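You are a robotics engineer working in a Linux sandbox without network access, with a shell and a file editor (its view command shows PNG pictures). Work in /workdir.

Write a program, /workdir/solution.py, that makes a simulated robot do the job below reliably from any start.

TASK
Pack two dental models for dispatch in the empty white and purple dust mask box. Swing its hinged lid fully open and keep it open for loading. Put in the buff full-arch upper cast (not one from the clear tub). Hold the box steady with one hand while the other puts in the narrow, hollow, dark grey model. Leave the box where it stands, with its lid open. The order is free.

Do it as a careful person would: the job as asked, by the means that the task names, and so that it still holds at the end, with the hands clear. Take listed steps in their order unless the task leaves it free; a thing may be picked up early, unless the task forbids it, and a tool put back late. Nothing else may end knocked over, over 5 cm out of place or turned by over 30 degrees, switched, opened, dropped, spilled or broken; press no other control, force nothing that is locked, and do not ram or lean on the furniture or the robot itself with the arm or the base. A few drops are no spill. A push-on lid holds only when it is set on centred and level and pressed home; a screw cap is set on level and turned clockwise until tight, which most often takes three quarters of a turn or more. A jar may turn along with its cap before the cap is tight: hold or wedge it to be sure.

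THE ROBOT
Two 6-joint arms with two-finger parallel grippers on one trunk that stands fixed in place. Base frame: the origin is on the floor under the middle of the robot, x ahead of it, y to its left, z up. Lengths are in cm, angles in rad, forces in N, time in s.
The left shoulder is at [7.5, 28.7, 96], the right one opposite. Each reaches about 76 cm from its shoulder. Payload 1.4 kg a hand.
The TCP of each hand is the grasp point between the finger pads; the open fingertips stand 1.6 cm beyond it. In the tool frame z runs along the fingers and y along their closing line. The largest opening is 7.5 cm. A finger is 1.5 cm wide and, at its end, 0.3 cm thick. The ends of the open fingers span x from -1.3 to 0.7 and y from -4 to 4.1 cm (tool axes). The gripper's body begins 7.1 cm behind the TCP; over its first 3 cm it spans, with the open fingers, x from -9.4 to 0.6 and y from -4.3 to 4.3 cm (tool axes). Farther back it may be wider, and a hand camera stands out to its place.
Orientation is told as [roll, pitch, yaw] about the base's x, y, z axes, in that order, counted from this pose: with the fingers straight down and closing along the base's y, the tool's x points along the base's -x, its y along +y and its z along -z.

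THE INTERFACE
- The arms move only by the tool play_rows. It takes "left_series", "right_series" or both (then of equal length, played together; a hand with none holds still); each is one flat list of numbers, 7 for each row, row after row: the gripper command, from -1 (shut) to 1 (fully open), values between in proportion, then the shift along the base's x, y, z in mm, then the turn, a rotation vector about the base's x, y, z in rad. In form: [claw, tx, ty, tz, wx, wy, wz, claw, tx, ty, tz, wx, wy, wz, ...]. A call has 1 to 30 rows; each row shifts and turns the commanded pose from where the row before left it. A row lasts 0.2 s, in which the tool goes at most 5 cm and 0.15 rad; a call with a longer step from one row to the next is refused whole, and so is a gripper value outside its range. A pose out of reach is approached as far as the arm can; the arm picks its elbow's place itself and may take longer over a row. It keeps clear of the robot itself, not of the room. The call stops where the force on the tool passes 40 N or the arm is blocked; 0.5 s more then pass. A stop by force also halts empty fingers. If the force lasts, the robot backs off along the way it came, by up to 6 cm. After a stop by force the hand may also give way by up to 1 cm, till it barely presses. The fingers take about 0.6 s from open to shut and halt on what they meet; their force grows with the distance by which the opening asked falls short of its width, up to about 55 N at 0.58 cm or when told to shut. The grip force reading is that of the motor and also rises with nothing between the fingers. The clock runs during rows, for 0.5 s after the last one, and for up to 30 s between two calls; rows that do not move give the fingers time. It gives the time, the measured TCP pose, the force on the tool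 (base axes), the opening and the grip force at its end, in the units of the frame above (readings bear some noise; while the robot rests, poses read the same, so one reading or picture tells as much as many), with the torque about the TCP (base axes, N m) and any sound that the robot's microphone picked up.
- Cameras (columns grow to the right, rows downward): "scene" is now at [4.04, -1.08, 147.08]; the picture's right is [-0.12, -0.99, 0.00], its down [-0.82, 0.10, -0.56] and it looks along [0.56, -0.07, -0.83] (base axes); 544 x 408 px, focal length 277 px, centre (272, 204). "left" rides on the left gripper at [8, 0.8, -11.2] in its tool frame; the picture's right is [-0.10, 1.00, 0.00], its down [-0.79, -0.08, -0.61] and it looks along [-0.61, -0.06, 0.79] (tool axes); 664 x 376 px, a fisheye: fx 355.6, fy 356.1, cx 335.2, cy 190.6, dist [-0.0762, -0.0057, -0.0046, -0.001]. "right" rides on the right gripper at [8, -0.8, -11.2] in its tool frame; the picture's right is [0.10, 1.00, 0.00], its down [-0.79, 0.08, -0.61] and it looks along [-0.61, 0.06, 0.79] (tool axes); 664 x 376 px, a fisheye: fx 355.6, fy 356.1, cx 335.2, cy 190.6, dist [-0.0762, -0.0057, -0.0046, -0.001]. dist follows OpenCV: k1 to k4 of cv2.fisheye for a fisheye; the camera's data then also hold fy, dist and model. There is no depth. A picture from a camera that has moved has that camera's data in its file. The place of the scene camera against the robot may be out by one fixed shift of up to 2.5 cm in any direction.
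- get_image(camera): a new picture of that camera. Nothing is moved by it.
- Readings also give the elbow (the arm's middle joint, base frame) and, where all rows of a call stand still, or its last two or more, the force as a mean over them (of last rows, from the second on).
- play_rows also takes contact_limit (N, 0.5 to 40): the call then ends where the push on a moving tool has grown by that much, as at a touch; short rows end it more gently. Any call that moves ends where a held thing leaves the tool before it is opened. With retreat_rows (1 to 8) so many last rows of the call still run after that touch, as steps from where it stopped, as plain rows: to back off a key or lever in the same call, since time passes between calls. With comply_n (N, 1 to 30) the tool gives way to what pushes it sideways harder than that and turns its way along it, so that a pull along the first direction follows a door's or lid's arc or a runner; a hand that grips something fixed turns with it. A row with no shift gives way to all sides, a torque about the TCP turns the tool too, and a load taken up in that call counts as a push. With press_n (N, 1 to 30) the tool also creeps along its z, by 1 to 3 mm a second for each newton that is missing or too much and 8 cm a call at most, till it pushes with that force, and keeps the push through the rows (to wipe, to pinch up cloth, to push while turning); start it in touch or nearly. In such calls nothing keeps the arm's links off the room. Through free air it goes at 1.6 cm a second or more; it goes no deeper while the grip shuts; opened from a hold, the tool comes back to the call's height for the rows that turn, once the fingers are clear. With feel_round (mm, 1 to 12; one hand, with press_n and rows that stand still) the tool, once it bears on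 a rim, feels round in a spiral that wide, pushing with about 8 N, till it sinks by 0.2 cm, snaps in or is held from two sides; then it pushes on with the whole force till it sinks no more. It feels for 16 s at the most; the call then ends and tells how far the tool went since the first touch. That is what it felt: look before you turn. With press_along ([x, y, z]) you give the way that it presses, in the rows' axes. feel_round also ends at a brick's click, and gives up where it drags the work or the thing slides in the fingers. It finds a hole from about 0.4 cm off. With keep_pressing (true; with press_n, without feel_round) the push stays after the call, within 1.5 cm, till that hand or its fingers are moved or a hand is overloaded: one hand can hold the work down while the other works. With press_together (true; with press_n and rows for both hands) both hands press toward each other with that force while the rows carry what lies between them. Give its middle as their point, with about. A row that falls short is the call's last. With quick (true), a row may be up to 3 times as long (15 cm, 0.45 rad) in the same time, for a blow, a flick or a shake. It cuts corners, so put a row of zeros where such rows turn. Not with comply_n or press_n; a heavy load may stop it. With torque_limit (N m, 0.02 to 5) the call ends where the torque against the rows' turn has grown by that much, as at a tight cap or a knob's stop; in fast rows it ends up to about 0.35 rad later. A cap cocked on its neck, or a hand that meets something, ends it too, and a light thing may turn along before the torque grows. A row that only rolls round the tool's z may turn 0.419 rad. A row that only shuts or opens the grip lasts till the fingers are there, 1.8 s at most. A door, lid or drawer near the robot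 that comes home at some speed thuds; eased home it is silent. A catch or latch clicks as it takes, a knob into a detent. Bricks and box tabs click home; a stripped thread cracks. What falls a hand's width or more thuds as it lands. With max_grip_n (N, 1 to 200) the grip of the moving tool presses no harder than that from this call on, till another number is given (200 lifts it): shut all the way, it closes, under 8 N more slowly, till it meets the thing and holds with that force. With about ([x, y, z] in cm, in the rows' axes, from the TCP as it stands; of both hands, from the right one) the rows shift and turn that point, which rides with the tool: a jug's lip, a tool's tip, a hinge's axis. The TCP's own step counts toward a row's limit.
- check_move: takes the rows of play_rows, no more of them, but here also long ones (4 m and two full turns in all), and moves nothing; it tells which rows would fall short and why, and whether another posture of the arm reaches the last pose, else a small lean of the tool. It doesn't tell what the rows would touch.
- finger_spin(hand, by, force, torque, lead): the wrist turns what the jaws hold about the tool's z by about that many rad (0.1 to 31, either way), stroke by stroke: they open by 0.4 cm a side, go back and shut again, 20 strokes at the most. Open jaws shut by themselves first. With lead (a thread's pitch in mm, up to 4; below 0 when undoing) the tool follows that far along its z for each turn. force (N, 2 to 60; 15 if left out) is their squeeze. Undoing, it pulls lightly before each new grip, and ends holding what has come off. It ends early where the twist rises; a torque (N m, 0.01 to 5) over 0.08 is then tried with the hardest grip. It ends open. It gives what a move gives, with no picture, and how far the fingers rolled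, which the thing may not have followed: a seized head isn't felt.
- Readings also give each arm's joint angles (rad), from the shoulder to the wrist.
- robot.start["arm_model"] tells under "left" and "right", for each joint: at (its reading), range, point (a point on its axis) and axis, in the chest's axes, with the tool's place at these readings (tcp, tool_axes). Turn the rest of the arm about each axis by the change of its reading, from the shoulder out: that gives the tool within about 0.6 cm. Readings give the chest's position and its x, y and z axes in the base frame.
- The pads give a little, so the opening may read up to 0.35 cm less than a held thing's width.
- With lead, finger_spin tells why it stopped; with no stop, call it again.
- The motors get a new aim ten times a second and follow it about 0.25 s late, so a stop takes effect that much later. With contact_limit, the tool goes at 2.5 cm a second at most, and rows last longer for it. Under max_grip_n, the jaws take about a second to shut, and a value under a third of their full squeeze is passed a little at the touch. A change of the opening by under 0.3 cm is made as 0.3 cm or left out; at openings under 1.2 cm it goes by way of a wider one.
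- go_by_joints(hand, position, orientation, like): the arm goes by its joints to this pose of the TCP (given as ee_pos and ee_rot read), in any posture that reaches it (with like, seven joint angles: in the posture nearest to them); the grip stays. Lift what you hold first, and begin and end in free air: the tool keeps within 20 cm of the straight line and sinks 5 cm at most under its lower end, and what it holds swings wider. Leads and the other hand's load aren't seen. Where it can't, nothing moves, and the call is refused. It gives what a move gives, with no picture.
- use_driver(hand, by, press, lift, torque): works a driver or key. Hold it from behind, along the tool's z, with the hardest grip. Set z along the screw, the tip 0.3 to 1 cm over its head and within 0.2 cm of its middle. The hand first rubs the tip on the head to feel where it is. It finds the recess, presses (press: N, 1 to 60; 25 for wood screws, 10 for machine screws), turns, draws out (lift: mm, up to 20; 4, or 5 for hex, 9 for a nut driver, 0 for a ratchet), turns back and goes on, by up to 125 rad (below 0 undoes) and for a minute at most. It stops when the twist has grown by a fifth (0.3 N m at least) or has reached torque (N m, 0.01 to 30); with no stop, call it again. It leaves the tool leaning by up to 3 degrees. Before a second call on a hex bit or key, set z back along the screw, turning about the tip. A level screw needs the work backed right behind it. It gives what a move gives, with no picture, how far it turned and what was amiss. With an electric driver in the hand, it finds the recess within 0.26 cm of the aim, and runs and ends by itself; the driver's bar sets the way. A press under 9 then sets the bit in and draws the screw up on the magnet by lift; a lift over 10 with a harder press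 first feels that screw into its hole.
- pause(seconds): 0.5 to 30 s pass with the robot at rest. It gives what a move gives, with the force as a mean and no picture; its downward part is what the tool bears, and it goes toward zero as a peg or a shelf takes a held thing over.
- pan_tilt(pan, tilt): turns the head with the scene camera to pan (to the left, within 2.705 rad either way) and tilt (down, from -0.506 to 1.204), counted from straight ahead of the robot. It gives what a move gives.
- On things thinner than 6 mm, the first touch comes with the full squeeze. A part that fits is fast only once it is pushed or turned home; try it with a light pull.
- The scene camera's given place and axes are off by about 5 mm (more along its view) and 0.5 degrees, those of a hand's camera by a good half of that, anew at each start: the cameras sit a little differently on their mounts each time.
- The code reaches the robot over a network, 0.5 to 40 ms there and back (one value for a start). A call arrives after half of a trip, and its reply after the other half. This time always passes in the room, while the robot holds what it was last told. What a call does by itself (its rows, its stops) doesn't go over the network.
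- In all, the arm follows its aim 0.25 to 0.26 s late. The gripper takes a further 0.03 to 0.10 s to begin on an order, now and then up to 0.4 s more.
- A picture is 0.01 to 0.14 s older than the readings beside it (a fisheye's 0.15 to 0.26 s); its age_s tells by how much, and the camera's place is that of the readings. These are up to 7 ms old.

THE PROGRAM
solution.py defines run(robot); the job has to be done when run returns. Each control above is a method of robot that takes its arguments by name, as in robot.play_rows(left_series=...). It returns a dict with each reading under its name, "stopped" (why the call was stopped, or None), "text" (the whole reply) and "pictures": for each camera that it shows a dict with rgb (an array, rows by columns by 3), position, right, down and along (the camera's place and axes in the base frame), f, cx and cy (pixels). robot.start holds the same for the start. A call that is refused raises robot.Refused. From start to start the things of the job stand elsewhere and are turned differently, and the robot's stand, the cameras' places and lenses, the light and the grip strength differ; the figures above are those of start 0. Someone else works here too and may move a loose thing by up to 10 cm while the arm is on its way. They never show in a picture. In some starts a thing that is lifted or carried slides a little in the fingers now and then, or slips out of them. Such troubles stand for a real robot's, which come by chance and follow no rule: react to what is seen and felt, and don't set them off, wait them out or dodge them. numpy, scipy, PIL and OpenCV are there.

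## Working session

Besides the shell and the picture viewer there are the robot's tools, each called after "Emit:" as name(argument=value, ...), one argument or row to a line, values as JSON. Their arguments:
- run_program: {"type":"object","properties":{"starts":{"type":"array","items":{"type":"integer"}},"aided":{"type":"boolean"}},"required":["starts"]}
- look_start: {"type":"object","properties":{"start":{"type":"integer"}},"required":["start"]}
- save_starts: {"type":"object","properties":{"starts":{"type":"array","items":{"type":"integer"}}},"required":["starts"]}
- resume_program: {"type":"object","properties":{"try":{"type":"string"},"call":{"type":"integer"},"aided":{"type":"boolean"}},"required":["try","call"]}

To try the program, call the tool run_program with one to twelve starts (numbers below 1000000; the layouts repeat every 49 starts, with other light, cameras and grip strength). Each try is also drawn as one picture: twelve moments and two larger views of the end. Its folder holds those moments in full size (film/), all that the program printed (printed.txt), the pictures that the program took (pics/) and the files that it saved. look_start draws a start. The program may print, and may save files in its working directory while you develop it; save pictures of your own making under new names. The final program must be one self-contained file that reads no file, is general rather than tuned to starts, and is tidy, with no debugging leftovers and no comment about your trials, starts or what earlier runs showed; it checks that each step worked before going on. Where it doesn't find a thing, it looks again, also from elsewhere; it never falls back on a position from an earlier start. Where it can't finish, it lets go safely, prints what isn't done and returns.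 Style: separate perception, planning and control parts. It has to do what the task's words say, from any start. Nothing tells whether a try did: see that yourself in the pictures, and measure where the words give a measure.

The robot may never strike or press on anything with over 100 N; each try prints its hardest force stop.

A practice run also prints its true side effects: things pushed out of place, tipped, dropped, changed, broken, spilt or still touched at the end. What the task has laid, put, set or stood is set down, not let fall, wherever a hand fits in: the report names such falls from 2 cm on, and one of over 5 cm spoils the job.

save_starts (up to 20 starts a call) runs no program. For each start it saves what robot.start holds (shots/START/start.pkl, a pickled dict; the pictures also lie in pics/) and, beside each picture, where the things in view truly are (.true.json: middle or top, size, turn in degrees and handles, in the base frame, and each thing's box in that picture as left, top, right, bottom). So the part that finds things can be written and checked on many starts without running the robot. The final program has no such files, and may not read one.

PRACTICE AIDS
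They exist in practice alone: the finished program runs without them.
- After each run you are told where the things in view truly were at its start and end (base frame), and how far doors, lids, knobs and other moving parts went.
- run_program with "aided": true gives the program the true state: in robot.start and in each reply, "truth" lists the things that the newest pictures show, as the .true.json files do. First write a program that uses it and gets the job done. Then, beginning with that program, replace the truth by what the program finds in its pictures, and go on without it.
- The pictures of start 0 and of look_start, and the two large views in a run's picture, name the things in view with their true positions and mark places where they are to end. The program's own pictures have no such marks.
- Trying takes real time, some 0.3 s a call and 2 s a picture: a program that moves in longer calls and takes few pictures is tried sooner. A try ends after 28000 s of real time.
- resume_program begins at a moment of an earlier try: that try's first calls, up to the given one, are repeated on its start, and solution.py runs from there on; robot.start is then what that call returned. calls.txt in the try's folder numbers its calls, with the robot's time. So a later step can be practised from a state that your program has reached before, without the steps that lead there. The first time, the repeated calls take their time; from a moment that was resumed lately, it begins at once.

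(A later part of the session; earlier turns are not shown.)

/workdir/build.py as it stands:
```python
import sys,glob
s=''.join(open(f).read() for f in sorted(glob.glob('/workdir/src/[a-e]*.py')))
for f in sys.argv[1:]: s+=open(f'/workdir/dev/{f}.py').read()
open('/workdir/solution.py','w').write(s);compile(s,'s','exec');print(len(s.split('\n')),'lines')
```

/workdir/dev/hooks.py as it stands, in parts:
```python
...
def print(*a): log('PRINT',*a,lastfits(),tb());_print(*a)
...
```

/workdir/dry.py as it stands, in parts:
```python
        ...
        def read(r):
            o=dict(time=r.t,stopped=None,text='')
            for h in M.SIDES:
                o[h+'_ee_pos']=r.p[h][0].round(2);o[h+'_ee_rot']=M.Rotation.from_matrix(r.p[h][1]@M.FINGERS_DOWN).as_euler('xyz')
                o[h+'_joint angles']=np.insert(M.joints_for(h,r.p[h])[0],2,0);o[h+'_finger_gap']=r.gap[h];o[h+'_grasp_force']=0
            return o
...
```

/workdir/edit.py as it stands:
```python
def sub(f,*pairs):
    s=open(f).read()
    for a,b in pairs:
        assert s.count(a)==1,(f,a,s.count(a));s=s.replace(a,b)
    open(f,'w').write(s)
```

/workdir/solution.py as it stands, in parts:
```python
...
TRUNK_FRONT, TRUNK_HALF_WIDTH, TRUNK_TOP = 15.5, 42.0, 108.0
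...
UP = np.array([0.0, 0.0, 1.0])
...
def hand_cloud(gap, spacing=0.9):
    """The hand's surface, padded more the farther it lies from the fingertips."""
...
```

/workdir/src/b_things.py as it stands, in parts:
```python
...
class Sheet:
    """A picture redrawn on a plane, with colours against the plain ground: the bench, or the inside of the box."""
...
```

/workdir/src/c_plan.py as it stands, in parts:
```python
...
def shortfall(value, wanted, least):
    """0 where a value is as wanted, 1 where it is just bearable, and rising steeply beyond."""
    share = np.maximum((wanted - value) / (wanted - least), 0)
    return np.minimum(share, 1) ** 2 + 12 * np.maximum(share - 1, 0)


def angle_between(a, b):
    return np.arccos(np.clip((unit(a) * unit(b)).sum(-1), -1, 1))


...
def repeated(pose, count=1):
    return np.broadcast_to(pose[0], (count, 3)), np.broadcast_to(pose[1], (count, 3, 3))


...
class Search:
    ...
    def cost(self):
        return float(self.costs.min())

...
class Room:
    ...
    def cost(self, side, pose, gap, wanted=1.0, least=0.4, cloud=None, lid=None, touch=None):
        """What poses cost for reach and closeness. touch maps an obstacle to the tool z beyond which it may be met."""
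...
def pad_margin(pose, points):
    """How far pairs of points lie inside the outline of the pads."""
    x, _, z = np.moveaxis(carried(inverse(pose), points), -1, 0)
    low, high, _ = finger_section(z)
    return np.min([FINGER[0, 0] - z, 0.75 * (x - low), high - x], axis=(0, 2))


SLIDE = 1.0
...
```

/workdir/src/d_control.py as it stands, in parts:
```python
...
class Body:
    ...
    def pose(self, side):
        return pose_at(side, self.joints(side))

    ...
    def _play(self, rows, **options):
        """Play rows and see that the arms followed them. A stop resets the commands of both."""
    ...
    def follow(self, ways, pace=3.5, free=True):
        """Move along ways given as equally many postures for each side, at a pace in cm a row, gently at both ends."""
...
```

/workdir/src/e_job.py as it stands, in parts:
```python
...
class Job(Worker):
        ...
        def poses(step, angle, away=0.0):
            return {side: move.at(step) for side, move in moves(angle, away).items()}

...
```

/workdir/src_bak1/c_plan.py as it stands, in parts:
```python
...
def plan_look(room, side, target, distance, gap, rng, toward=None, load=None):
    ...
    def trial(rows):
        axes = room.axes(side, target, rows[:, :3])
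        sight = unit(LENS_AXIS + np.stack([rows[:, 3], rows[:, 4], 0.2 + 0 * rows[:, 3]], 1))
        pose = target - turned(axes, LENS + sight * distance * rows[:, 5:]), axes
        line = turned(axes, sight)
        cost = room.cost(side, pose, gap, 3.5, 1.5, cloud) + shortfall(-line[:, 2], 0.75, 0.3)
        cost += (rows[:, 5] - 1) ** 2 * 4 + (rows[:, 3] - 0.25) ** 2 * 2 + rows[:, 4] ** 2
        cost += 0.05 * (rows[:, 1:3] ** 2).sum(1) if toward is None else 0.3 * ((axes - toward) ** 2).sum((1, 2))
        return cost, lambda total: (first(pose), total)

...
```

```bash
cd /workdir && cat src/b_things.py
```

```text
# ---------------------------------------------------------------- the models and the clutter

def ramp(value, low, high):
    return np.clip((value - low) / (high - low), 0, 1)


def disc(radius):
    return cv2.getStructuringElement(cv2.MORPH_ELLIPSE, (2 * int(radius) + 1,) * 2)


@dataclass(frozen=True)
class Find:
    """A thing's pose, how well its outline fits the picture, and how much of it was in sight."""
    pose: tuple
    fit: float
    in_sight: float


def nudged(pose, change):
    """A pose shifted by the first three values of a change, and turned about the vertical by the fourth."""
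    return pose[0] + change[:3], about(2, change[3]) @ pose[1]


def climb(judge, pose, steps, ways=np.eye(3)[:2]):
    """Shift a pose along some ways and turn it, in ever smaller steps, while its score rises."""
    best, changes = judge(pose), block_diag(ways, 0.4)
    for step in steps:
        for change in step * np.vstack([changes, -changes]):
            while (score := judge(nudged(pose, change))) > best:
                best, pose = score, nudged(pose, change)
    return best, pose


class Sheet:
    """A picture redrawn on a plane, with colours against the plain ground: the bench, or the inside of the box."""

    def __init__(self, view, offset, box, plane, low, high, step, inside=False):
        camera = view.camera(offset)
        self.to_plane, self.low, self.step = inverse(plane), np.array(low, float), step
        self.eye = compose(self.to_plane, camera)[0]
        xs, ys = (np.arange(a, b, step) for a, b in zip(low, high))
        self.places = carried(plane, np.stack(np.meshgrid(xs, ys, [0.0]), -1)[:, :, 0])
        colours = view.sample(np.dstack([view.light, view.red, view.blue, ~view.own]), view.pixels(self.places, camera))
        eye, rays = compose(inverse(box.pose), camera)[0], unit(self.places - camera[0]) @ box.pose[1]
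        reach, face, _ = box_surface(eye, rays, box.lid)
        hidden = face > 0
        if inside:
            to_rim = (RIM - eye[2]) / np.minimum(rays[..., 2], -1e-6)
            hidden = (reach < to_rim) | (np.abs(eye + rays * to_rim[..., None])[..., :2] > [HALF_LENGTH, HALF_WIDTH]).any(-1)
        hidden = cv2.dilate(np.uint8(hidden), disc(0.7 / step)) > 0
        self.free = (colours[..., 3] > 0.99) & ~hidden & ((self.places - camera[0]) @ camera[1][:, 2] > 1)
        light, self.red, self.blue = np.moveaxis(colours[..., :3] - self._ground(colours[..., :3]), -1, 0)
        self.shade = -light

    @staticmethod
    def facing(view, offset, box, middle):
        """The sheet through a place that is square to the line of sight."""
        back = unit(view.camera(offset)[0] - middle)
        across = unit(np.cross(back, view.pose[1][:, 1]))
        return Sheet(view, offset, box, (middle, np.stack([across, np.cross(back, across), back], 1)), (-12, -12), (12, 12), 0.1)

    def cells(self, points):
        """Where points show on the plane, as (column, row)."""
        points = carried(self.to_plane, points)
        scale = self.eye[2] / np.maximum(self.eye[2] - points[..., 2:], 0.5)
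        return (self.eye[:2] + (points[..., :2] - self.eye[:2]) * scale - self.low) / self.step

    def _ground(self, colours):
        """The colour that the ground would have at each place with nothing on it."""
        skip = max(1, round(1.0 / self.step))
        coarse, free = colours[::skip, ::skip], self.free[::skip, ::skip]
        bright = ndimage.percentile_filter(np.where(free, coarse[..., 0], -9), 85, 15)
        plain = free & (coarse[..., 0] > bright - 0.35) & (coarse[..., 0] > -0.8) & (coarse[..., 1] - coarse[..., 2] < 0.25)
        for width, slack in ((7, 0.15), (4, 0.07), (3, 0.0)):
            weight = plain[..., None] + 1e-6 * free[..., None] + 1e-12
            bare = (ndimage.gaussian_filter(coarse * weight, (width, width, 0), truncate=8)
                    / ndimage.gaussian_filter(weight, (width, width, 0), truncate=8))
            plain = free & (np.abs(coarse - bare) < [0.25, slack, slack]).all(-1)
        return cv2.resize(np.float32(bare), None, fx=skip, fy=skip)[:len(colours), :colours.shape[1]]

    def likeness(self, shape):
        """How much each place has the colour of a thing, from 0 to 1."""
        red, blue = (cv2.GaussianBlur(channel, (0, 0), 0.1 / self.step) for channel in (self.red, self.blue))
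        if shape is CAST:
            nearby = cv2.dilate(cv2.GaussianBlur(-blue * self.free, (0, 0), 0.4 / self.step), disc(1.0 / self.step))
            return ramp(-blue / np.clip(nearby, 0.3, 0.5), 0.38, 0.55) * ramp(red, -0.06, 0.0) * self.free
        grey = ramp(blue - red, 0.42, 0.3) * ramp(red + blue, 0.55, 0.4) * ramp(blue, -0.2, -0.1)
        return ramp(self.shade, 0.15, 0.3) * ramp(red + blue + 0.09 * self.shade, 0.08, 0.14) * grey * self.free

    def silhouette(self, shape, pose, corner, size):
        rings = np.round((self.cells(carried(pose, shape.corners)) - corner) * 8).astype(np.int32)
        image = np.zeros(size, np.uint8)
        following = np.roll(rings, -1, axis=1)
        for side in np.stack([rings[:-1], following[:-1], following[1:], rings[1:]], 2).reshape(-1, 4, 2):
            cv2.fillConvexPoly(image, side, 1, cv2.LINE_8, 3)
        for ring in rings[[0, -1]]:
            cv2.fillPoly(image, [ring], 1, cv2.LINE_8, 3)
        return image

    def patches(self, shape):
        """For each patch of a thing's colour and size: its middle on the plane, and a function that rates poses by it."""
        likeness = self.likeness(shape)
        solid = cv2.morphologyEx(np.uint8(likeness > 0.5), cv2.MORPH_OPEN, disc(0.35 / self.step))
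        count, labels, stats, middles = cv2.connectedComponentsWithStats(cv2.morphologyEx(solid, cv2.MORPH_CLOSE, disc(0.3 / self.step)))
        return [(self.low + middles[k] * self.step, self._rater(shape, likeness, labels == k, middles[k]))
                for k in range(1, count) if 3 < stats[k, cv2.CC_STAT_AREA] * self.step ** 2 < 120]

    def _rater(self, shape, likeness, patch, middle):
        reach = int(8 / self.step)
        corner = np.maximum(np.round(middle).astype(int) - reach, 0)
        window = np.s_[corner[1]:corner[1] + 2 * reach, corner[0]:corner[0] + 2 * reach]
        free = np.float32(self.free[window])
        seen = np.float32(np.maximum(likeness[window], patch[window] * 0.8) * cv2.dilate(np.uint8(patch[window]), disc(2.0 / self.step)))

        def rate(pose):
            image = self.silhouette(shape, pose, corner, free.shape)
            both, drawn = (seen * image).sum(), (free * image).sum()
            in_sight = drawn / max(image.sum(), 1)
            return Find(pose, float(both / (seen.sum() + drawn - both) - 0.15 * (1 - in_sight)), float(in_sight))

        return rate

    def refind(self, shape, pose):
        """The thing's best pose close to where it is taken to be, or None."""
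        def fitted(rate):
            def judge(trial):
                change = np.append(trial[0] - pose[0], turn_between(pose[1], trial[1])[2])
                return rate(trial).fit - 0.01 * ((change / [0.8, 0.8, 0.3, 0.09]) ** 2).sum()

            return rate(climb(judge, pose, (0.5, 0.3, 0.2, 0.12, 0.08, 0.05), self.to_plane[1] * [[1], [1], [3]])[1])

        return max((fitted(rate) for _, rate in self.patches(shape)), key=lambda find: find.fit, default=None)


class Top(Sheet):
    """The level sheet through the middles of the models."""

    def __init__(self, view, offset, box, low, high, step, inside=False):
        super().__init__(view, offset, box, (UP * (BENCH_Z + Shape.MIDDLE), np.eye(3)), low, high, step, inside)

    def finds(self, shape, upset=False):
        """The thing's best pose in each patch, best first. Unless it may be upset, it most likely stands as usual."""
        found = []
        for middle, rate in self.patches(shape):
            def judge(pose):
                return rate(pose).fit - (0.03 if upset else 0.15) * (pose[1][2, 2] < 0.99)

            usual, *others = ([compose((np.array([*middle, BENCH_Z]), about(2, yaw)), rest)
                               for yaw in np.arange(0, 2 * np.pi, np.pi / 8)] for rest in shape.rests)
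            guesses = sorted(usual, key=judge)[-4:] + sorted(sum(others, []), key=judge)[-6:]
            rough = sorted((climb(judge, pose, (0.5, 0.25)) for pose in guesses), key=lambda result: result[0])
            fine = (climb(judge, pose, (0.15, 0.08, 0.05)) for _, pose in rough[-3:])
            found.append(rate(max(fine, key=lambda result: result[0])[1]))
        return sorted(found, key=lambda find: -find.fit)

    @cached_property
    def strewn(self):
        """The patches, numbered, where something other than the bare bench shows beyond its front edge."""
        detail = np.abs(self.shade - cv2.GaussianBlur(self.shade, (0, 0), 0.6 / self.step)) > 0.05
        busy = cv2.GaussianBlur(np.float32(detail & self.free), (0, 0), 1.0 / self.step) > 0.5
        odd = self.free & ((np.hypot(self.red, self.blue) > 0.13) | (self.shade > 0.6) | busy)
        lines = np.flatnonzero(((detail | odd)[:, self.places[0, :, 0] < 45]).mean(0) > 0.55)
        odd[:, :lines.max(initial=0) + int(1.5 / self.step)] = False
        odd = cv2.morphologyEx(np.uint8(odd), cv2.MORPH_OPEN, disc(0.6 / self.step))
        return ndimage.label(ndimage.binary_fill_holes(cv2.morphologyEx(odd, cv2.MORPH_CLOSE, disc(1.2 / self.step))))[0]

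    def alone(self, shape, find):
        """How much of the patch that a find lies in is the thing itself: little for a part of a jar or a heap."""
        image = self.silhouette(shape, find.pose, 0, self.free.shape)
        patch = np.isin(self.strewn, np.setdiff1d(self.strewn[image > 0], [0])) | (image > 0)
        return float((patch & (cv2.dilate(image, disc(1.2 / self.step)) > 0)).sum() / max(patch.sum(), 1))

    def best_find(self, shape, box, upset):
        """The likeliest find in a picture of the whole bench: one that fits, stands alone and is near the box."""
        def merit(find):
            remote = max(np.linalg.norm(find.pose[0] - box.middle) - 35, 0)
            return find.fit + 0.6 * self.alone(shape, find) - 0.025 * remote

        find = max(self.finds(shape, upset), key=merit, default=None)
        return find if find and merit(find) > 1.15 else None

    def clutter(self, box, things):
        """A distance field of all else on the bench, each taken to stand as tall as its outline allows."""
        tall = self.strewn > 0
        for number in range(1, self.strewn.max() + 1):
            patch = self.strewn == number
            is_cloth = patch.sum() * self.step ** 2 > 90 and np.percentile(self.blue[patch], 40) > 0.2
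            tall &= ~(patch & is_cloth)
        corner = np.array([*self.low - 4, BENCH_Z - 4.5])
        spots = corner + np.moveaxis(np.indices((*np.ceil(np.array(tall.shape[::-1]) * self.step + 8).astype(int), 22)), 0, -1)
        rows_columns = np.moveaxis(self.cells(spots[:, :, 5:14])[..., ::-1], -1, 0)
        shows, hidden = (ndimage.map_coordinates(np.uint8(mask), rows_columns, order=0) > 0 for mask in (tall, ~self.free))
        standing = np.logical_and.accumulate(shows | hidden, axis=2)
        solid = np.zeros(spots.shape[:3], bool)
        solid[:, :, 5:14] = np.logical_or.accumulate((standing & shows)[..., ::-1], axis=2)[..., ::-1]
        x, y, _ = np.moveaxis(carried(inverse(box.pose), spots[:, :, 0]), -1, 0)
        solid[corner_distance(np.abs(x) - HALF_LENGTH, np.abs(y) - HALF_WIDTH) < 3.0] = False
        for position, _ in things.values():
            solid[np.linalg.norm(spots[:, :, 0, :2] - position[:2], axis=-1) < 6.5] = False
        return Field(solid, corner, 1.0) if solid.any() else None
```

```bash
cd /workdir && grep -n "repeated" -A3 src/*.py; grep -n '#' solution.py | grep -v '=====\|-----' ; awk 'length>125{print FILENAME":"FNR}' src/*.py | tr '\n' ' '; python - <<'EOF'
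import ast
s=open('/workdir/src/c_plan.py').read()
for n in ast.walk(ast.parse(s)):
    if isinstance(n,(ast.FunctionDef,ast.ClassDef)) and ast.get_docstring(n): print(n.name,':',' '.join(ast.get_docstring(n).split()))
EOF
```

```text
src/c_plan.py:46:def repeated(pose, count=1):
src/c_plan.py-47-    return np.broadcast_to(pose[0], (count, 3)), np.broadcast_to(pose[1], (count, 3, 3))
src/c_plan.py-48-
src/c_plan.py-49-
21:# Geometry: the arms, the hand and the things of the job
42:# Sections through one finger: tool z, least and greatest tool x, thickness.
377:# Perception
536:# The outline of a finger as its own camera sees it: tool x, y beyond the pad, z.
1050:# Planning: poses and paths are found by search; a cost of 1 is the edge of what is sound
1057:# The top edges of the box: outward normal, distance from the middle, half length.
1062:# A lid that is squeezed endwise creeps down in the fingers, so they rise more steeply than its arc.
1065:# The long edges of the shut fingers: where each begins at the tip, and its direction.
1690:# Control: the arms follow ways in joint space, each joint led by its friction
1840:# The job
src/b_see.py:342 src/b_see.py:372 src/b_things.py:62 src/b_things.py:106 src/b_things.py:115 src/b_things.py:192 src/c_plan.py:11 src/c_plan.py:141 src/c_plan.py:228 src/c_plan.py:341 src/c_plan.py:412 src/c_plan.py:477 src/c_plan.py:597 src/d_control.py:140 src/d_control.py:142 src/e_job.py:298 src/e_job.py:301 shortfall : 0 where a value is as wanted, 1 where it is just bearable, and rising steeply beyond.
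Move : A pose at which the fingers do their work, and the straight way out from it.
Search : Differential evolution. The trial maps rows of parameters to their costs and what they stand for.
best_of : Run the searches side by side, drop the worse half again and again, and give the winner's result.
Room : What the planner knows: the box, each arm's joint biases, loose things, other clutter and resting arms.
crowding : What gaps cost. The card is so thin that going through it hardly shows in them, so each near point adds.
apart : The least gap between two sets of balls.
over_poses : Join the costs of several poses of each of count candidates.
plan_path : Joint angles along a clear way between two postures, and its cost.
plan_look : A pose from which the hand's camera sees a target just above the fingers, and its cost. With past_box, neither the walls nor the lid may come into the line of sight.
edge_point : Points on a top edge of the box; along runs with the box's x or y.
lean_on_edge : Lay the shut fingers across a level edge with their tip some depth below it, on the normal's side. Gives the pose, how far the touching face leans from upright over the edge, and the cost of a poor overlap.
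Contact : Shut fingers on an edge of the box (box frame): their pose, the place they touch, and how they press and let go.
Crack : The pair of edges that is squeezed, each hand's contact, and the angle that they lift the lid to.
plan_crack : Both hands squeeze the top of the shut box between them and lift the lid by friction. The lid slips less when squeezed across than endwise; failures counts how often each has slipped.
Stroke : A fingertip's way under the lid (box frame), with the poses at which it comes in and leaves.
under_lid : Shut fingers whose tip lies over a spot of the lid and that just touch its underside. Gives the pose in the box's frame, and how far the fingers would wedge against the lid's edges.
plan_stroke : One fingertip swings the lid as far toward its stop as it can.
Transfer : A pick in the thing's frame, the thing's pose in the tool's frame, and a place in the box's frame.
way_out : A direction between straight back and straight up that runs along the pads.
pad_margin : How far pairs of points lie inside the outline of the pads.
picking : Grasps of a thing: their cost, the move, the thing's pose in the hand once gripped, and its width there. The fingers reach down to the bench, so that a thing that slides in them is still held.
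placing : Ways to set a held thing down in the box: their cost, the move, and how far the thing then settles.
in_frame : The first of many moves, seen from a frame.
plan_transfer : A grasp of a thing together with its place in the box, toward one end of it (1 or -1) where that is wished. An earlier plan, if there is one, joins the search.
Hold : A pinch of a wall, or with no gap a press on its rim (box frame).
plan_holds : The best pinch and presses on each free wall, best first, keeping out of a needed space (balls).
Roles : The hand that carries a thing and its plan, and how the other hand steadies the box, if it does.
plan_roles : Share out the work of putting a thing into the box.
bars_the_holder : Whether the arm that takes a thing would be in the other's way to its hold.
on : The same move seen from outside the frame that it is given in.
axes : Tool axes for lean, sway and roll as seen from the shoulder toward a target.
holding : The room once an arm has taken up a hold of the box, if there is one.
reach : The joint angles for poses, and what their nearness to the arm's limits costs.
distances : The distances of points to each obstacle; locate gives their coordinates in any frame.
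gaps : The gaps between the balls of a cloud, at many poses, and each obstacle.
arm_gap : The least gap from the forearm to the room, and from the arm to the other arm, less its margin.
cost : What poses cost for reach and closeness. touch maps an obstacle to the tool z beyond which it may be met.
following : The pose of fingers that have met the lid at one angle and taken it along to another.
```

```bash
cd /workdir && awk 'length>125{print FILENAME":"FNR": "$0}' src/*.py
```

```text
src/b_see.py:342:             table = np.pad(ndimage.gaussian_filter1d(table, max(blur / 2, 0.7), axis=1), ((0, 0), (1, 1)), constant_values=0.1)
src/b_see.py:372:         """The best sighting near a guess: a box with the spreads of its place, yaw and lid, an offset with its covariance."""
src/b_things.py:62:         return Sheet(view, offset, box, (middle, np.stack([across, np.cross(back, across), back], 1)), (-12, -12), (12, 12), 0.1)
src/b_things.py:106:         count, labels, stats, middles = cv2.connectedComponentsWithStats(cv2.morphologyEx(solid, cv2.MORPH_CLOSE, disc(0.3 / self.step)))
src/b_things.py:115:         seen = np.float32(np.maximum(likeness[window], patch[window] * 0.8) * cv2.dilate(np.uint8(patch[window]), disc(2.0 / self.step)))
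src/b_things.py:192:         spots = corner + np.moveaxis(np.indices((*np.ceil(np.array(tall.shape[::-1]) * self.step + 8).astype(int), 22)), 0, -1)
src/c_plan.py:11: EDGES = {"front": (np.array([0.0, -1, 0]), HALF_WIDTH, HALF_LENGTH), "hinge": (np.array([0.0, 1, 0]), HALF_WIDTH, HALF_LENGTH),
src/c_plan.py:141:                  "trunk": np.maximum.reduce([point[0] - TRUNK_FRONT, np.abs(point[1]) - TRUNK_HALF_WIDTH, point[2] - TRUNK_TOP]),
src/c_plan.py:228:         knots = np.concatenate([np.broadcast_to(start, (len(rows), 1, 6)), vias, np.broadcast_to(goal, (len(rows), 1, 6))], 1)
src/c_plan.py:341:                 cost += shortfall(slope, 0.2 if by_ends else 0.27, 0.1) + shortfall(angle_between(press + 0.1 * UP, -away), 0.42, 0.75)
src/c_plan.py:412:         cost += over_poses(room.cost(side, compose(room.box.pose, clear), 0.0, 0.7, 0.3, hand_cloud(0.0, 1.3), angles[ends]), count)
src/c_plan.py:477:     cost = shortfall(pad_margin(pose, ends[index]), 0.8, 0.1) + shortfall(pad_margin(pose, ends[index] - SLIDE * UP), 0.15, -0.5)
src/c_plan.py:597:     searches = [Search(trial, [-1, 0.3] + AXES_LOW + [0], [1, 2.0] + AXES_HIGH + [1], rng, 40).advance(60) for trial in trials]
src/d_control.py:140:         effort = np.concatenate([[0], np.cumsum(travel / np.minimum(pace, 0.6 + 0.3 * np.minimum(done, done[-1] - done)) + 1e-9)])
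src/d_control.py:142:         self._play({side: self.arms[side].rows(postures(side, np.append(at, at[-1])) - self.biases[side].local) for side in ways})
src/e_job.py:298:         lifts = {side: [posture(side, poses(steps[side], angle)[side]) for angle in np.linspace(self.box.lid, crack.angle, 7)]
src/e_job.py:301:         self.body.follow({side: [lifts[side][-1], posture(side, pose)] for side, pose in poses(1.2, crack.angle, 0.8).items()}, 0.7)
```

```bash
cd /workdir && cat > /tmp/e.py <<'EOF'
import sys,ast,glob;sys.path.insert(0,'/workdir')
from edit import sub
sub('src/c_plan.py',('''def repeated(pose, count=1):
    return np.broadcast_to(pose[0], (count, 3)), np.broadcast_to(pose[1], (count, 3, 3))


''',''))
sub('src/b_see.py',("a box with the spreads of its place, yaw and lid, an offset with its covariance.","a box with the spreads of place, yaw and lid, an offset with its doubt."))
whole=lambda:ast.dump(ast.parse(''.join(open(f).read() for f in sorted(glob.glob('src/[a-e]*.py')))))
before=whole()
def wrap(f,tail,opener):
    L=open(f).read().split('\n');I=[i for i,l in enumerate(L) if len(l)>125 and ' '+tail in l];assert len(I)==1,(f,tail,I)
    l=L[I[0]];k=l.index(' '+tail);col=l.index(opener)+len(opener)
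    L[I[0]]=l[:k]+'\n'+' '*col+l[k+1:];open(f,'w').write('\n'.join(L))
wrap('src/b_see.py','((0, 0), (1, 1))','np.pad(')
wrap('src/b_things.py','(-12, -12)','Sheet(')
sub('src/b_things.py',('cv2.connectedComponentsWithStats(cv2.','cv2.connectedComponentsWithStats(\n            cv2.'),
 ('corner + np.moveaxis(np.indices(','corner + np.moveaxis(\n            np.indices('))
wrap('src/b_things.py','* cv2.dilate','np.float32(')
wrap('src/c_plan.py','"hinge"','EDGES = {')
wrap('src/c_plan.py','point[2] - TRUNK_TOP','reduce([')
wrap('src/c_plan.py','np.broadcast_to(goal','concatenate([')
sub('src/c_plan.py',('cost += shortfall(slope, 0.2 if by_ends else 0.27, 0.1) + shortfall(angle_between(press + 0.1 * UP, -away), 0.42, 0.75)','cost += (shortfall(slope, 0.2 if by_ends else 0.27, 0.1) + shortfall(angle_between(press + 0.1 * UP, -away), 0.42, 0.75))'),
('cost = shortfall(pad_margin(pose, ends[index]), 0.8, 0.1) + shortfall(pad_margin(pose, ends[index] - SLIDE * UP), 0.15, -0.5)','cost = (shortfall(pad_margin(pose, ends[index]), 0.8, 0.1) + shortfall(pad_margin(pose, ends[index] - SLIDE * UP), 0.15, -0.5))'))
wrap('src/c_plan.py','+ shortfall(angle_between','cost += (')
wrap('src/c_plan.py','+ shortfall(pad_margin','cost = (')
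wrap('src/c_plan.py','hand_cloud(0.0, 1.3)','room.cost(')
wrap('src/c_plan.py','for trial in trials','searches = [')
sub('src/d_control.py',('np.concatenate([[0], np.cumsum(travel /','np.concatenate(\n            [[0], np.cumsum(travel /'))
wrap('src/d_control.py','for side in ways})','_play({')
wrap('src/e_job.py','for angle in np.linspace','{side: [')
wrap('src/e_job.py','for side, pose in poses(1.2','follow({')
assert whole()==before
EOF
python /tmp/e.py && python build.py && grep -n "^EDGES" -A3 solution.py && awk 'length>125' solution.py | wc -l && rm -rf src_bak8 && cp -r src src_bak8 && md5sum solution.py && python -c "import solution" && tail -25 solution.py
```

```text
2354 lines
1063:EDGES = {"front": (np.array([0.0, -1, 0]), HALF_WIDTH, HALF_LENGTH),
1064-         "hinge": (np.array([0.0, 1, 0]), HALF_WIDTH, HALF_LENGTH),
1065-         "head": (np.array([1.0, 0, 0]), HALF_LENGTH, HALF_WIDTH), "foot": (np.array([-1.0, 0, 0]), HALF_LENGTH, HALF_WIDTH)}
1066-ACROSS, ENDWISE = ("front", "hinge"), ("head", "foot")
0
89a36e0172f942e9046b8f9140dcb36e  solution.py
        for side in SIDES:
            if self.loads[side] is not None:
                self.put_back(side)
        self.park()

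    def run(self):
        for steps_left in range(MOST_STEPS, -3, -1):
            try:
                self.stand_back()
                if self.calibrated:
                    self.survey()
                else:
                    self.calibrate()
                step = self.next_step()
                if not step or steps_left <= 0:
                    break
                step()
            except (Setback, self.body.robot.Refused) as setback:
                print("Setback:", setback)
        for part in self.undone():
            print("Not done:", part)


def run(robot):
    Job(robot).run()
```

Emit:
run_program(
  starts=[40,41,42,43,44,45,46,47,48,1000],
)

```text
start 40: the program ran to its end; ended at 539 s after 158 calls; force stops 0; side effects: none; picture: runs/041_start40/film.png
truly, at the start (base frame, cm): dust mask box lid middle [63.9, -7.0, 80.9], turned to -0.0 degrees (shut 0.0, open 110.0); buff upper cast middle [47.8, -17.9, 75.4], turned 119.0 degrees; dust mask box middle [63.9, -7.0, 77.4], turned 173.0 degrees; hollow printed model middle [63.9, 8.1, 75.4], turned -20.0 degrees; small base former middle [59.2, 23.7, 75.6], turned -90.0 degrees
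truly, at the end (base frame, cm): dust mask box lid middle [62.9, -13.0, 85.1], turned to 109.9 degrees (shut 0.0, open 110.0); buff upper cast middle [61.0, -7.1, 75.8], turned 107.0 degrees; dust mask box middle [63.7, -6.8, 77.4], turned 173.0 degrees; hollow printed model middle [68.5, -7.5, 75.8], turned -100.0 degrees; fine bur middle [47.0, 56.5, 75.0], turned 54.0 degrees; handpiece middle [53.4, 49.8, 75.3], turned 53.0 degrees; collet ring middle [53.8, 49.4, 75.3], turned to 0.0 degrees (shut 0.0, open 60.0)
truly, parts that move: dust mask box lid turns from 0 (shut) to 110 (open) degrees: -0 at the start, -0 to 110 on the way, 109.9 at the end; collet ring turns from 0 (shut) to 60 (open) degrees: 0 at the start, 0 to 0 on the way, 0 at the end
Setback: stopped in row 5 (left hand): the held thing left the tool; the commanded pose is now the measured one

start 41: the program ran to its end; ended at 635 s after 187 calls; force stops 0; side effects: none; picture: runs/041_start41/film.png
truly, at the start (base frame, cm): dust mask box lid middle [71.4, 0.6, 80.9], turned to -0.0 degrees (shut 0.0, open 110.0); buff upper cast middle [54.6, -12.0, 75.4], turned 139.0 degrees; dust mask box middle [71.4, 0.6, 77.4], turned -68.0 degrees; hollow printed model middle [47.5, 15.9, 75.4], turned -102.0 degrees; small base former middle [59.2, 23.8, 75.6], turned -90.0 degrees
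truly, at the end (base frame, cm): dust mask box lid middle [78.2, 3.4, 85.1], turned to 110.0 degrees (shut 0.0, open 110.0); buff upper cast middle [73.8, -1.7, 75.8], turned 83.0 degrees; dust mask box middle [72.3, 1.3, 77.4], turned -70.0 degrees; hollow printed model middle [70.8, 5.7, 75.8], turned -118.0 degrees; handpiece middle [53.4, 49.8, 75.3], turned 53.0 degrees
truly, parts that move: dust mask box lid turns from 0 (shut) to 110 (open) degrees: -0 at the start, -0 to 110 on the way, 110 at the end; collet ring turns from 0 (shut) to 60 (open) degrees: 0 at the start, 0 to 0 on the way, 0 at the end
Setback: something is in the way of the right hand
Setback: the dark model has been moved

start 42: the program ran to its end; ended at 679 s after 202 calls; force stops 0; side effects: none; picture: runs/041_start42/film.png
truly, at the start (base frame, cm): dust mask box lid middle [64.2, -6.5, 80.9], turned to -0.0 degrees (shut 0.0, open 110.0); buff upper cast middle [45.8, -16.9, 75.4], turned 154.0 degrees; dust mask box middle [64.2, -6.5, 77.4], turned 64.0 degrees; hollow printed model middle [50.0, -2.9, 75.4], turned -62.0 degrees; small base former middle [54.2, 23.7, 75.6], turned -90.0 degrees
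truly, at the end (base frame, cm): dust mask box lid middle [60.8, -3.7, 85.2], turned to 107.5 degrees (shut 0.0, open 110.0); buff upper cast middle [65.7, -8.3, 75.8], turned -28.0 degrees; dust mask box middle [65.4, -7.7, 77.4], turned 49.0 degrees; hollow printed model middle [63.6, -12.7, 75.9], turned -28.0 degrees; handpiece middle [48.4, 49.8, 75.3], turned 53.0 degrees; collet ring middle [48.8, 49.4, 75.3], turned to 0.0 degrees (shut 0.0, open 60.0)
truly, parts that move: dust mask box lid turns from 0 (shut) to 110 (open) degrees: -0 at the start, -0 to 110 on the way, 107.5 at the end; collet ring turns from 0 (shut) to 60 (open) degrees: 0 at the start, 0 to 0 on the way, 0 at the end
Setback: stopped in row 5 (right hand): the held thing left the tool; the commanded pose is now the measured one
Setback: stopped in row 10 (right hand): the held thing left the tool; the commanded pose is now the measured one
Setback: stopped in row 6 (right hand): the held thing left the tool; the commanded pose is now the measured one

start 43: the program ran to its end; ended at 645 s after 180 calls; force stops 0; side effects: none; picture: runs/041_start43/film.png
truly, at the start (base frame, cm): dust mask box lid middle [61.5, -0.4, 80.9], turned to -0.0 degrees (shut 0.0, open 110.0); buff upper cast middle [53.6, -19.8, 75.4], turned 71.0 degrees; dust mask box middle [61.5, -0.4, 77.4], turned 155.0 degrees; hollow printed model middle [42.9, 14.6, 75.4], turned -127.0 degrees
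truly, at the end (base frame, cm): dust mask box lid middle [59.1, -6.5, 85.1], turned to 110.0 degrees (shut 0.0, open 110.0); buff upper cast middle [58.5, 0.8, 75.8], turned 139.0 degrees; dust mask box middle [61.6, -0.8, 77.4], turned 156.0 degrees; hollow printed model middle [64.7, -2.0, 75.8], turned 171.0 degrees; handpiece middle [53.4, 49.8, 75.3], turned 53.0 degrees; collet ring middle [53.8, 49.4, 75.3], turned to 0.0 degrees (shut 0.0, open 60.0)
truly, parts that move: dust mask box lid turns from 0 (shut) to 110 (open) degrees: -0 at the start, -0 to 110 on the way, 110 at the end; collet ring turns from 0 (shut) to 60 (open) degrees: 0 at the start, 0 to 0 on the way, 0 at the end
Setback: the buff cast has been moved
Setback: an arm fell short of its aim

start 44: the program ran to its end; ended at 492 s after 129 calls; force stops 0; side effects: none; picture: runs/041_start44/film.png
truly, at the start (base frame, cm): dust mask box lid middle [62.3, -8.1, 80.9], turned to -0.0 degrees (shut 0.0, open 110.0); buff upper cast middle [41.4, -36.5, 75.4], turned 129.0 degrees; dust mask box middle [62.3, -8.1, 77.4], turned -111.0 degrees; hollow printed model middle [44.6, 7.6, 75.4], turned 99.0 degrees; small base former middle [54.2, 23.7, 75.6], turned -90.0 degrees
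truly, at the end (base frame, cm): dust mask box lid middle [67.6, -9.9, 85.1], turned to 110.0 degrees (shut 0.0, open 110.0); buff upper cast middle [61.1, -11.1, 75.8], turned -130.0 degrees; dust mask box middle [61.5, -8.5, 77.4], turned -103.0 degrees; hollow printed model middle [62.2, -5.6, 75.8], turned 56.0 degrees; handpiece middle [48.4, 49.8, 75.3], turned 53.0 degrees; collet ring middle [48.8, 49.4, 75.3], turned to 0.0 degrees (shut 0.0, open 60.0)
truly, parts that move: dust mask box lid turns from 0 (shut) to 110 (open) degrees: -0 at the start, -0 to 110 on the way, 110 at the end; collet ring turns from 0 (shut) to 60 (open) degrees: 0 at the start, 0 to 0 on the way, 0 at the end
Setback: the buff cast has been moved

start 45: the program ran to its end; ended at 660 s after 161 calls; force stops 0; side effects: none; picture: runs/041_start45/film.png
truly, at the start (base frame, cm): dust mask box lid middle [65.1, -1.1, 80.9], turned to -0.0 degrees (shut 0.0, open 110.0); buff upper cast middle [45.7, -29.2, 75.4], turned 52.0 degrees; dust mask box middle [65.1, -1.1, 77.4], turned 147.0 degrees; hollow printed model middle [48.4, 2.1, 75.4], turned 45.0 degrees; handpiece middle [53.4, 54.8, 75.3], turned 53.0 degrees; collet ring middle [53.8, 54.4, 75.3], turned to 0.0 degrees (shut 0.0, open 60.0); small base former middle [59.2, 28.7, 75.6], turned -90.0 degrees; white cast scrap middle [64.2, 35.6, 76.7], turned -66.0 degrees
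truly, at the end (base frame, cm): dust mask box lid middle [62.0, -6.5, 85.1], turned to 110.0 degrees (shut 0.0, open 110.0); buff upper cast middle [63.2, -0.4, 75.8], turned 96.0 degrees; dust mask box middle [65.2, -1.1, 77.4], turned 149.0 degrees; hollow printed model middle [58.7, 1.8, 77.9], turned -51.0 degrees
truly, parts that move: dust mask box lid turns from 0 (shut) to 110 (open) degrees: -0 at the start, -0 to 110 on the way, 110 at the end; collet ring turns from 0 (shut) to 60 (open) degrees: 0 at the start, 0 to 0 on the way, 0 at the end
Setback: something is in the way of the left hand
Setback: the fingers did not shut well on the dark model

start 46: the program ran to its end; ended at 418 s after 114 calls; force stops 0; side effects: none; picture: runs/041_start46/film.png
truly, at the start (base frame, cm): dust mask box lid middle [59.1, -1.2, 80.9], turned to -0.0 degrees (shut 0.0, open 110.0); buff upper cast middle [55.7, -20.7, 75.4], turned 9.0 degrees; dust mask box middle [59.1, -1.2, 77.4], turned -22.0 degrees; hollow printed model middle [61.5, 11.9, 75.4], turned -10.0 degrees
truly, at the end (base frame, cm): dust mask box lid middle [62.4, 5.1, 85.1], turned to 108.4 degrees (shut 0.0, open 110.0); buff upper cast middle [63.9, -2.1, 75.8], turned 95.0 degrees; dust mask box middle [59.8, -0.5, 77.4], turned -25.0 degrees; hollow printed model middle [57.0, 1.7, 75.8], turned 75.0 degrees; fine bur middle [47.0, 61.5, 75.0], turned 54.0 degrees
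truly, parts that move: dust mask box lid turns from 0 (shut) to 110 (open) degrees: -0 at the start, -0 to 110 on the way, 108.4 at the end
Setback: the buff cast has been moved

start 47: the program ran to its end; ended at 584 s after 166 calls; force stops 0; side effects: mask box top tipped; mask box top was pushed out of place; picture: runs/041_start47/film.png
truly, at the start (base frame, cm): dust mask box lid middle [49.7, -8.2, 80.9], turned to -0.0 degrees (shut 0.0, open 110.0); buff upper cast middle [55.3, -28.4, 75.4], turned -69.0 degrees; dust mask box middle [49.7, -8.2, 77.4], turned 77.0 degrees; hollow printed model middle [40.5, 18.6, 75.4], turned 91.0 degrees; small base former middle [54.2, 23.7, 75.6], turned -90.0 degrees
truly, at the end (base frame, cm): dust mask box lid middle [48.5, -11.3, 75.1], turned to 78.5 degrees (shut 0.0, open 110.0); buff upper cast middle [55.5, -28.7, 75.4], turned -66.0 degrees; dust mask box middle [54.6, -16.6, 78.7], turned 49.0 degrees; hollow printed model middle [40.5, 18.6, 75.4], turned 91.0 degrees; handpiece middle [48.4, 49.8, 75.3], turned 53.0 degrees; collet ring middle [48.8, 49.4, 75.3], turned to 0.0 degrees (shut 0.0, open 60.0)
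truly, parts that move: dust mask box lid turns from 0 (shut) to 110 (open) degrees: -0 at the start, -0 to 110 on the way, 78.5 at the end; collet ring turns from 0 (shut) to 60 (open) degrees: 0 at the start, 0 to 0 on the way, 0 at the end
Setback: the box is not where it was
Setback: the box was lost from sight
Setback: the box was lost from sight
Setback: the box is not where it was
Setback: the box was lost from sight
Setback: the box was lost from sight
Setback: the box was lost from sight
Setback: the box was lost from sight
Setback: the box was lost from sight
Setback: the box was lost from sight
Setback: the box was lost from sight
Setback: the box was lost from sight
Setback: the box was lost from sight
Setback: the box is not where it was
Setback: the box is not where it was
Setback: the box was lost from sight
Setback: the box was lost from sight
Setback: the box was lost from sight
Setback: the box is not where it was
Not done: open the lid
Not done: put in the buff cast
Not done: put in the dark model

start 48: the program ran to its end; ended at 391 s after 116 calls; force stops 0; side effects: none; picture: runs/041_start48/film.png
truly, at the start (base frame, cm): dust mask box lid middle [55.3, -3.2, 80.9], turned to -0.0 degrees (shut 0.0, open 110.0); buff upper cast middle [53.8, -26.3, 75.4], turned -89.0 degrees; dust mask box middle [55.3, -3.2, 77.4], turned 69.0 degrees; hollow printed model middle [62.9, 19.2, 75.4], turned -81.0 degrees; small base former middle [54.2, 28.7, 75.6], turned -90.0 degrees; white cast scrap middle [59.2, 35.6, 76.7], turned -66.0 degrees
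truly, at the end (base frame, cm): dust mask box lid middle [49.0, -0.4, 85.1], turned to 110.0 degrees (shut 0.0, open 110.0); buff upper cast middle [51.7, -6.4, 75.8], turned -107.0 degrees; dust mask box middle [54.7, -3.0, 77.4], turned 65.0 degrees; hollow printed model middle [58.2, -0.1, 75.8], turned 151.0 degrees; fine bur middle [42.0, 61.5, 75.0], turned 54.0 degrees; handpiece middle [48.4, 54.8, 75.3], turned 53.0 degrees; collet ring middle [48.8, 54.4, 75.3], turned to 0.0 degrees (shut 0.0, open 60.0)
truly, parts that move: dust mask box lid turns from 0 (shut) to 110 (open) degrees: -0 at the start, -0 to 110 on the way, 110 at the end; collet ring turns from 0 (shut) to 60 (open) degrees: 0 at the start, 0 to 0 on the way, 0 at the end

start 1000: the program ran to its end; ended at 492 s after 126 calls; force stops 0; side effects: none; picture: runs/041_start1000/film.png
truly, at the start (base frame, cm): dust mask box lid middle [49.8, -5.8, 80.9], turned to -0.0 degrees (shut 0.0, open 110.0); buff upper cast middle [40.6, -28.6, 75.4], turned -92.0 degrees; dust mask box middle [49.8, -5.8, 77.4], turned -50.0 degrees; hollow printed model middle [45.2, 13.7, 75.4], turned -77.0 degrees; small base former middle [54.2, 28.7, 75.6], turned -90.0 degrees
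truly, at the end (base frame, cm): dust mask box lid middle [54.9, -2.0, 85.1], turned to 110.0 degrees (shut 0.0, open 110.0); buff upper cast middle [51.9, -8.7, 75.8], turned -58.0 degrees; dust mask box middle [50.2, -6.2, 77.4], turned -49.0 degrees; hollow printed model middle [46.8, -3.0, 75.8], turned -157.0 degrees; handpiece middle [48.4, 54.8, 75.3], turned 53.0 degrees; collet ring middle [48.8, 54.4, 75.3], turned to 0.0 degrees (shut 0.0, open 60.0)
truly, parts that move: dust mask box lid turns from 0 (shut) to 110 (open) degrees: -0 at the start, -0 to 110 on the way, 110 at the end; collet ring turns from 0 (shut) to 60 (open) degrees: 0 at the start, 0 to 0 on the way, 0 at the end
Setback: the buff cast has been moved
```

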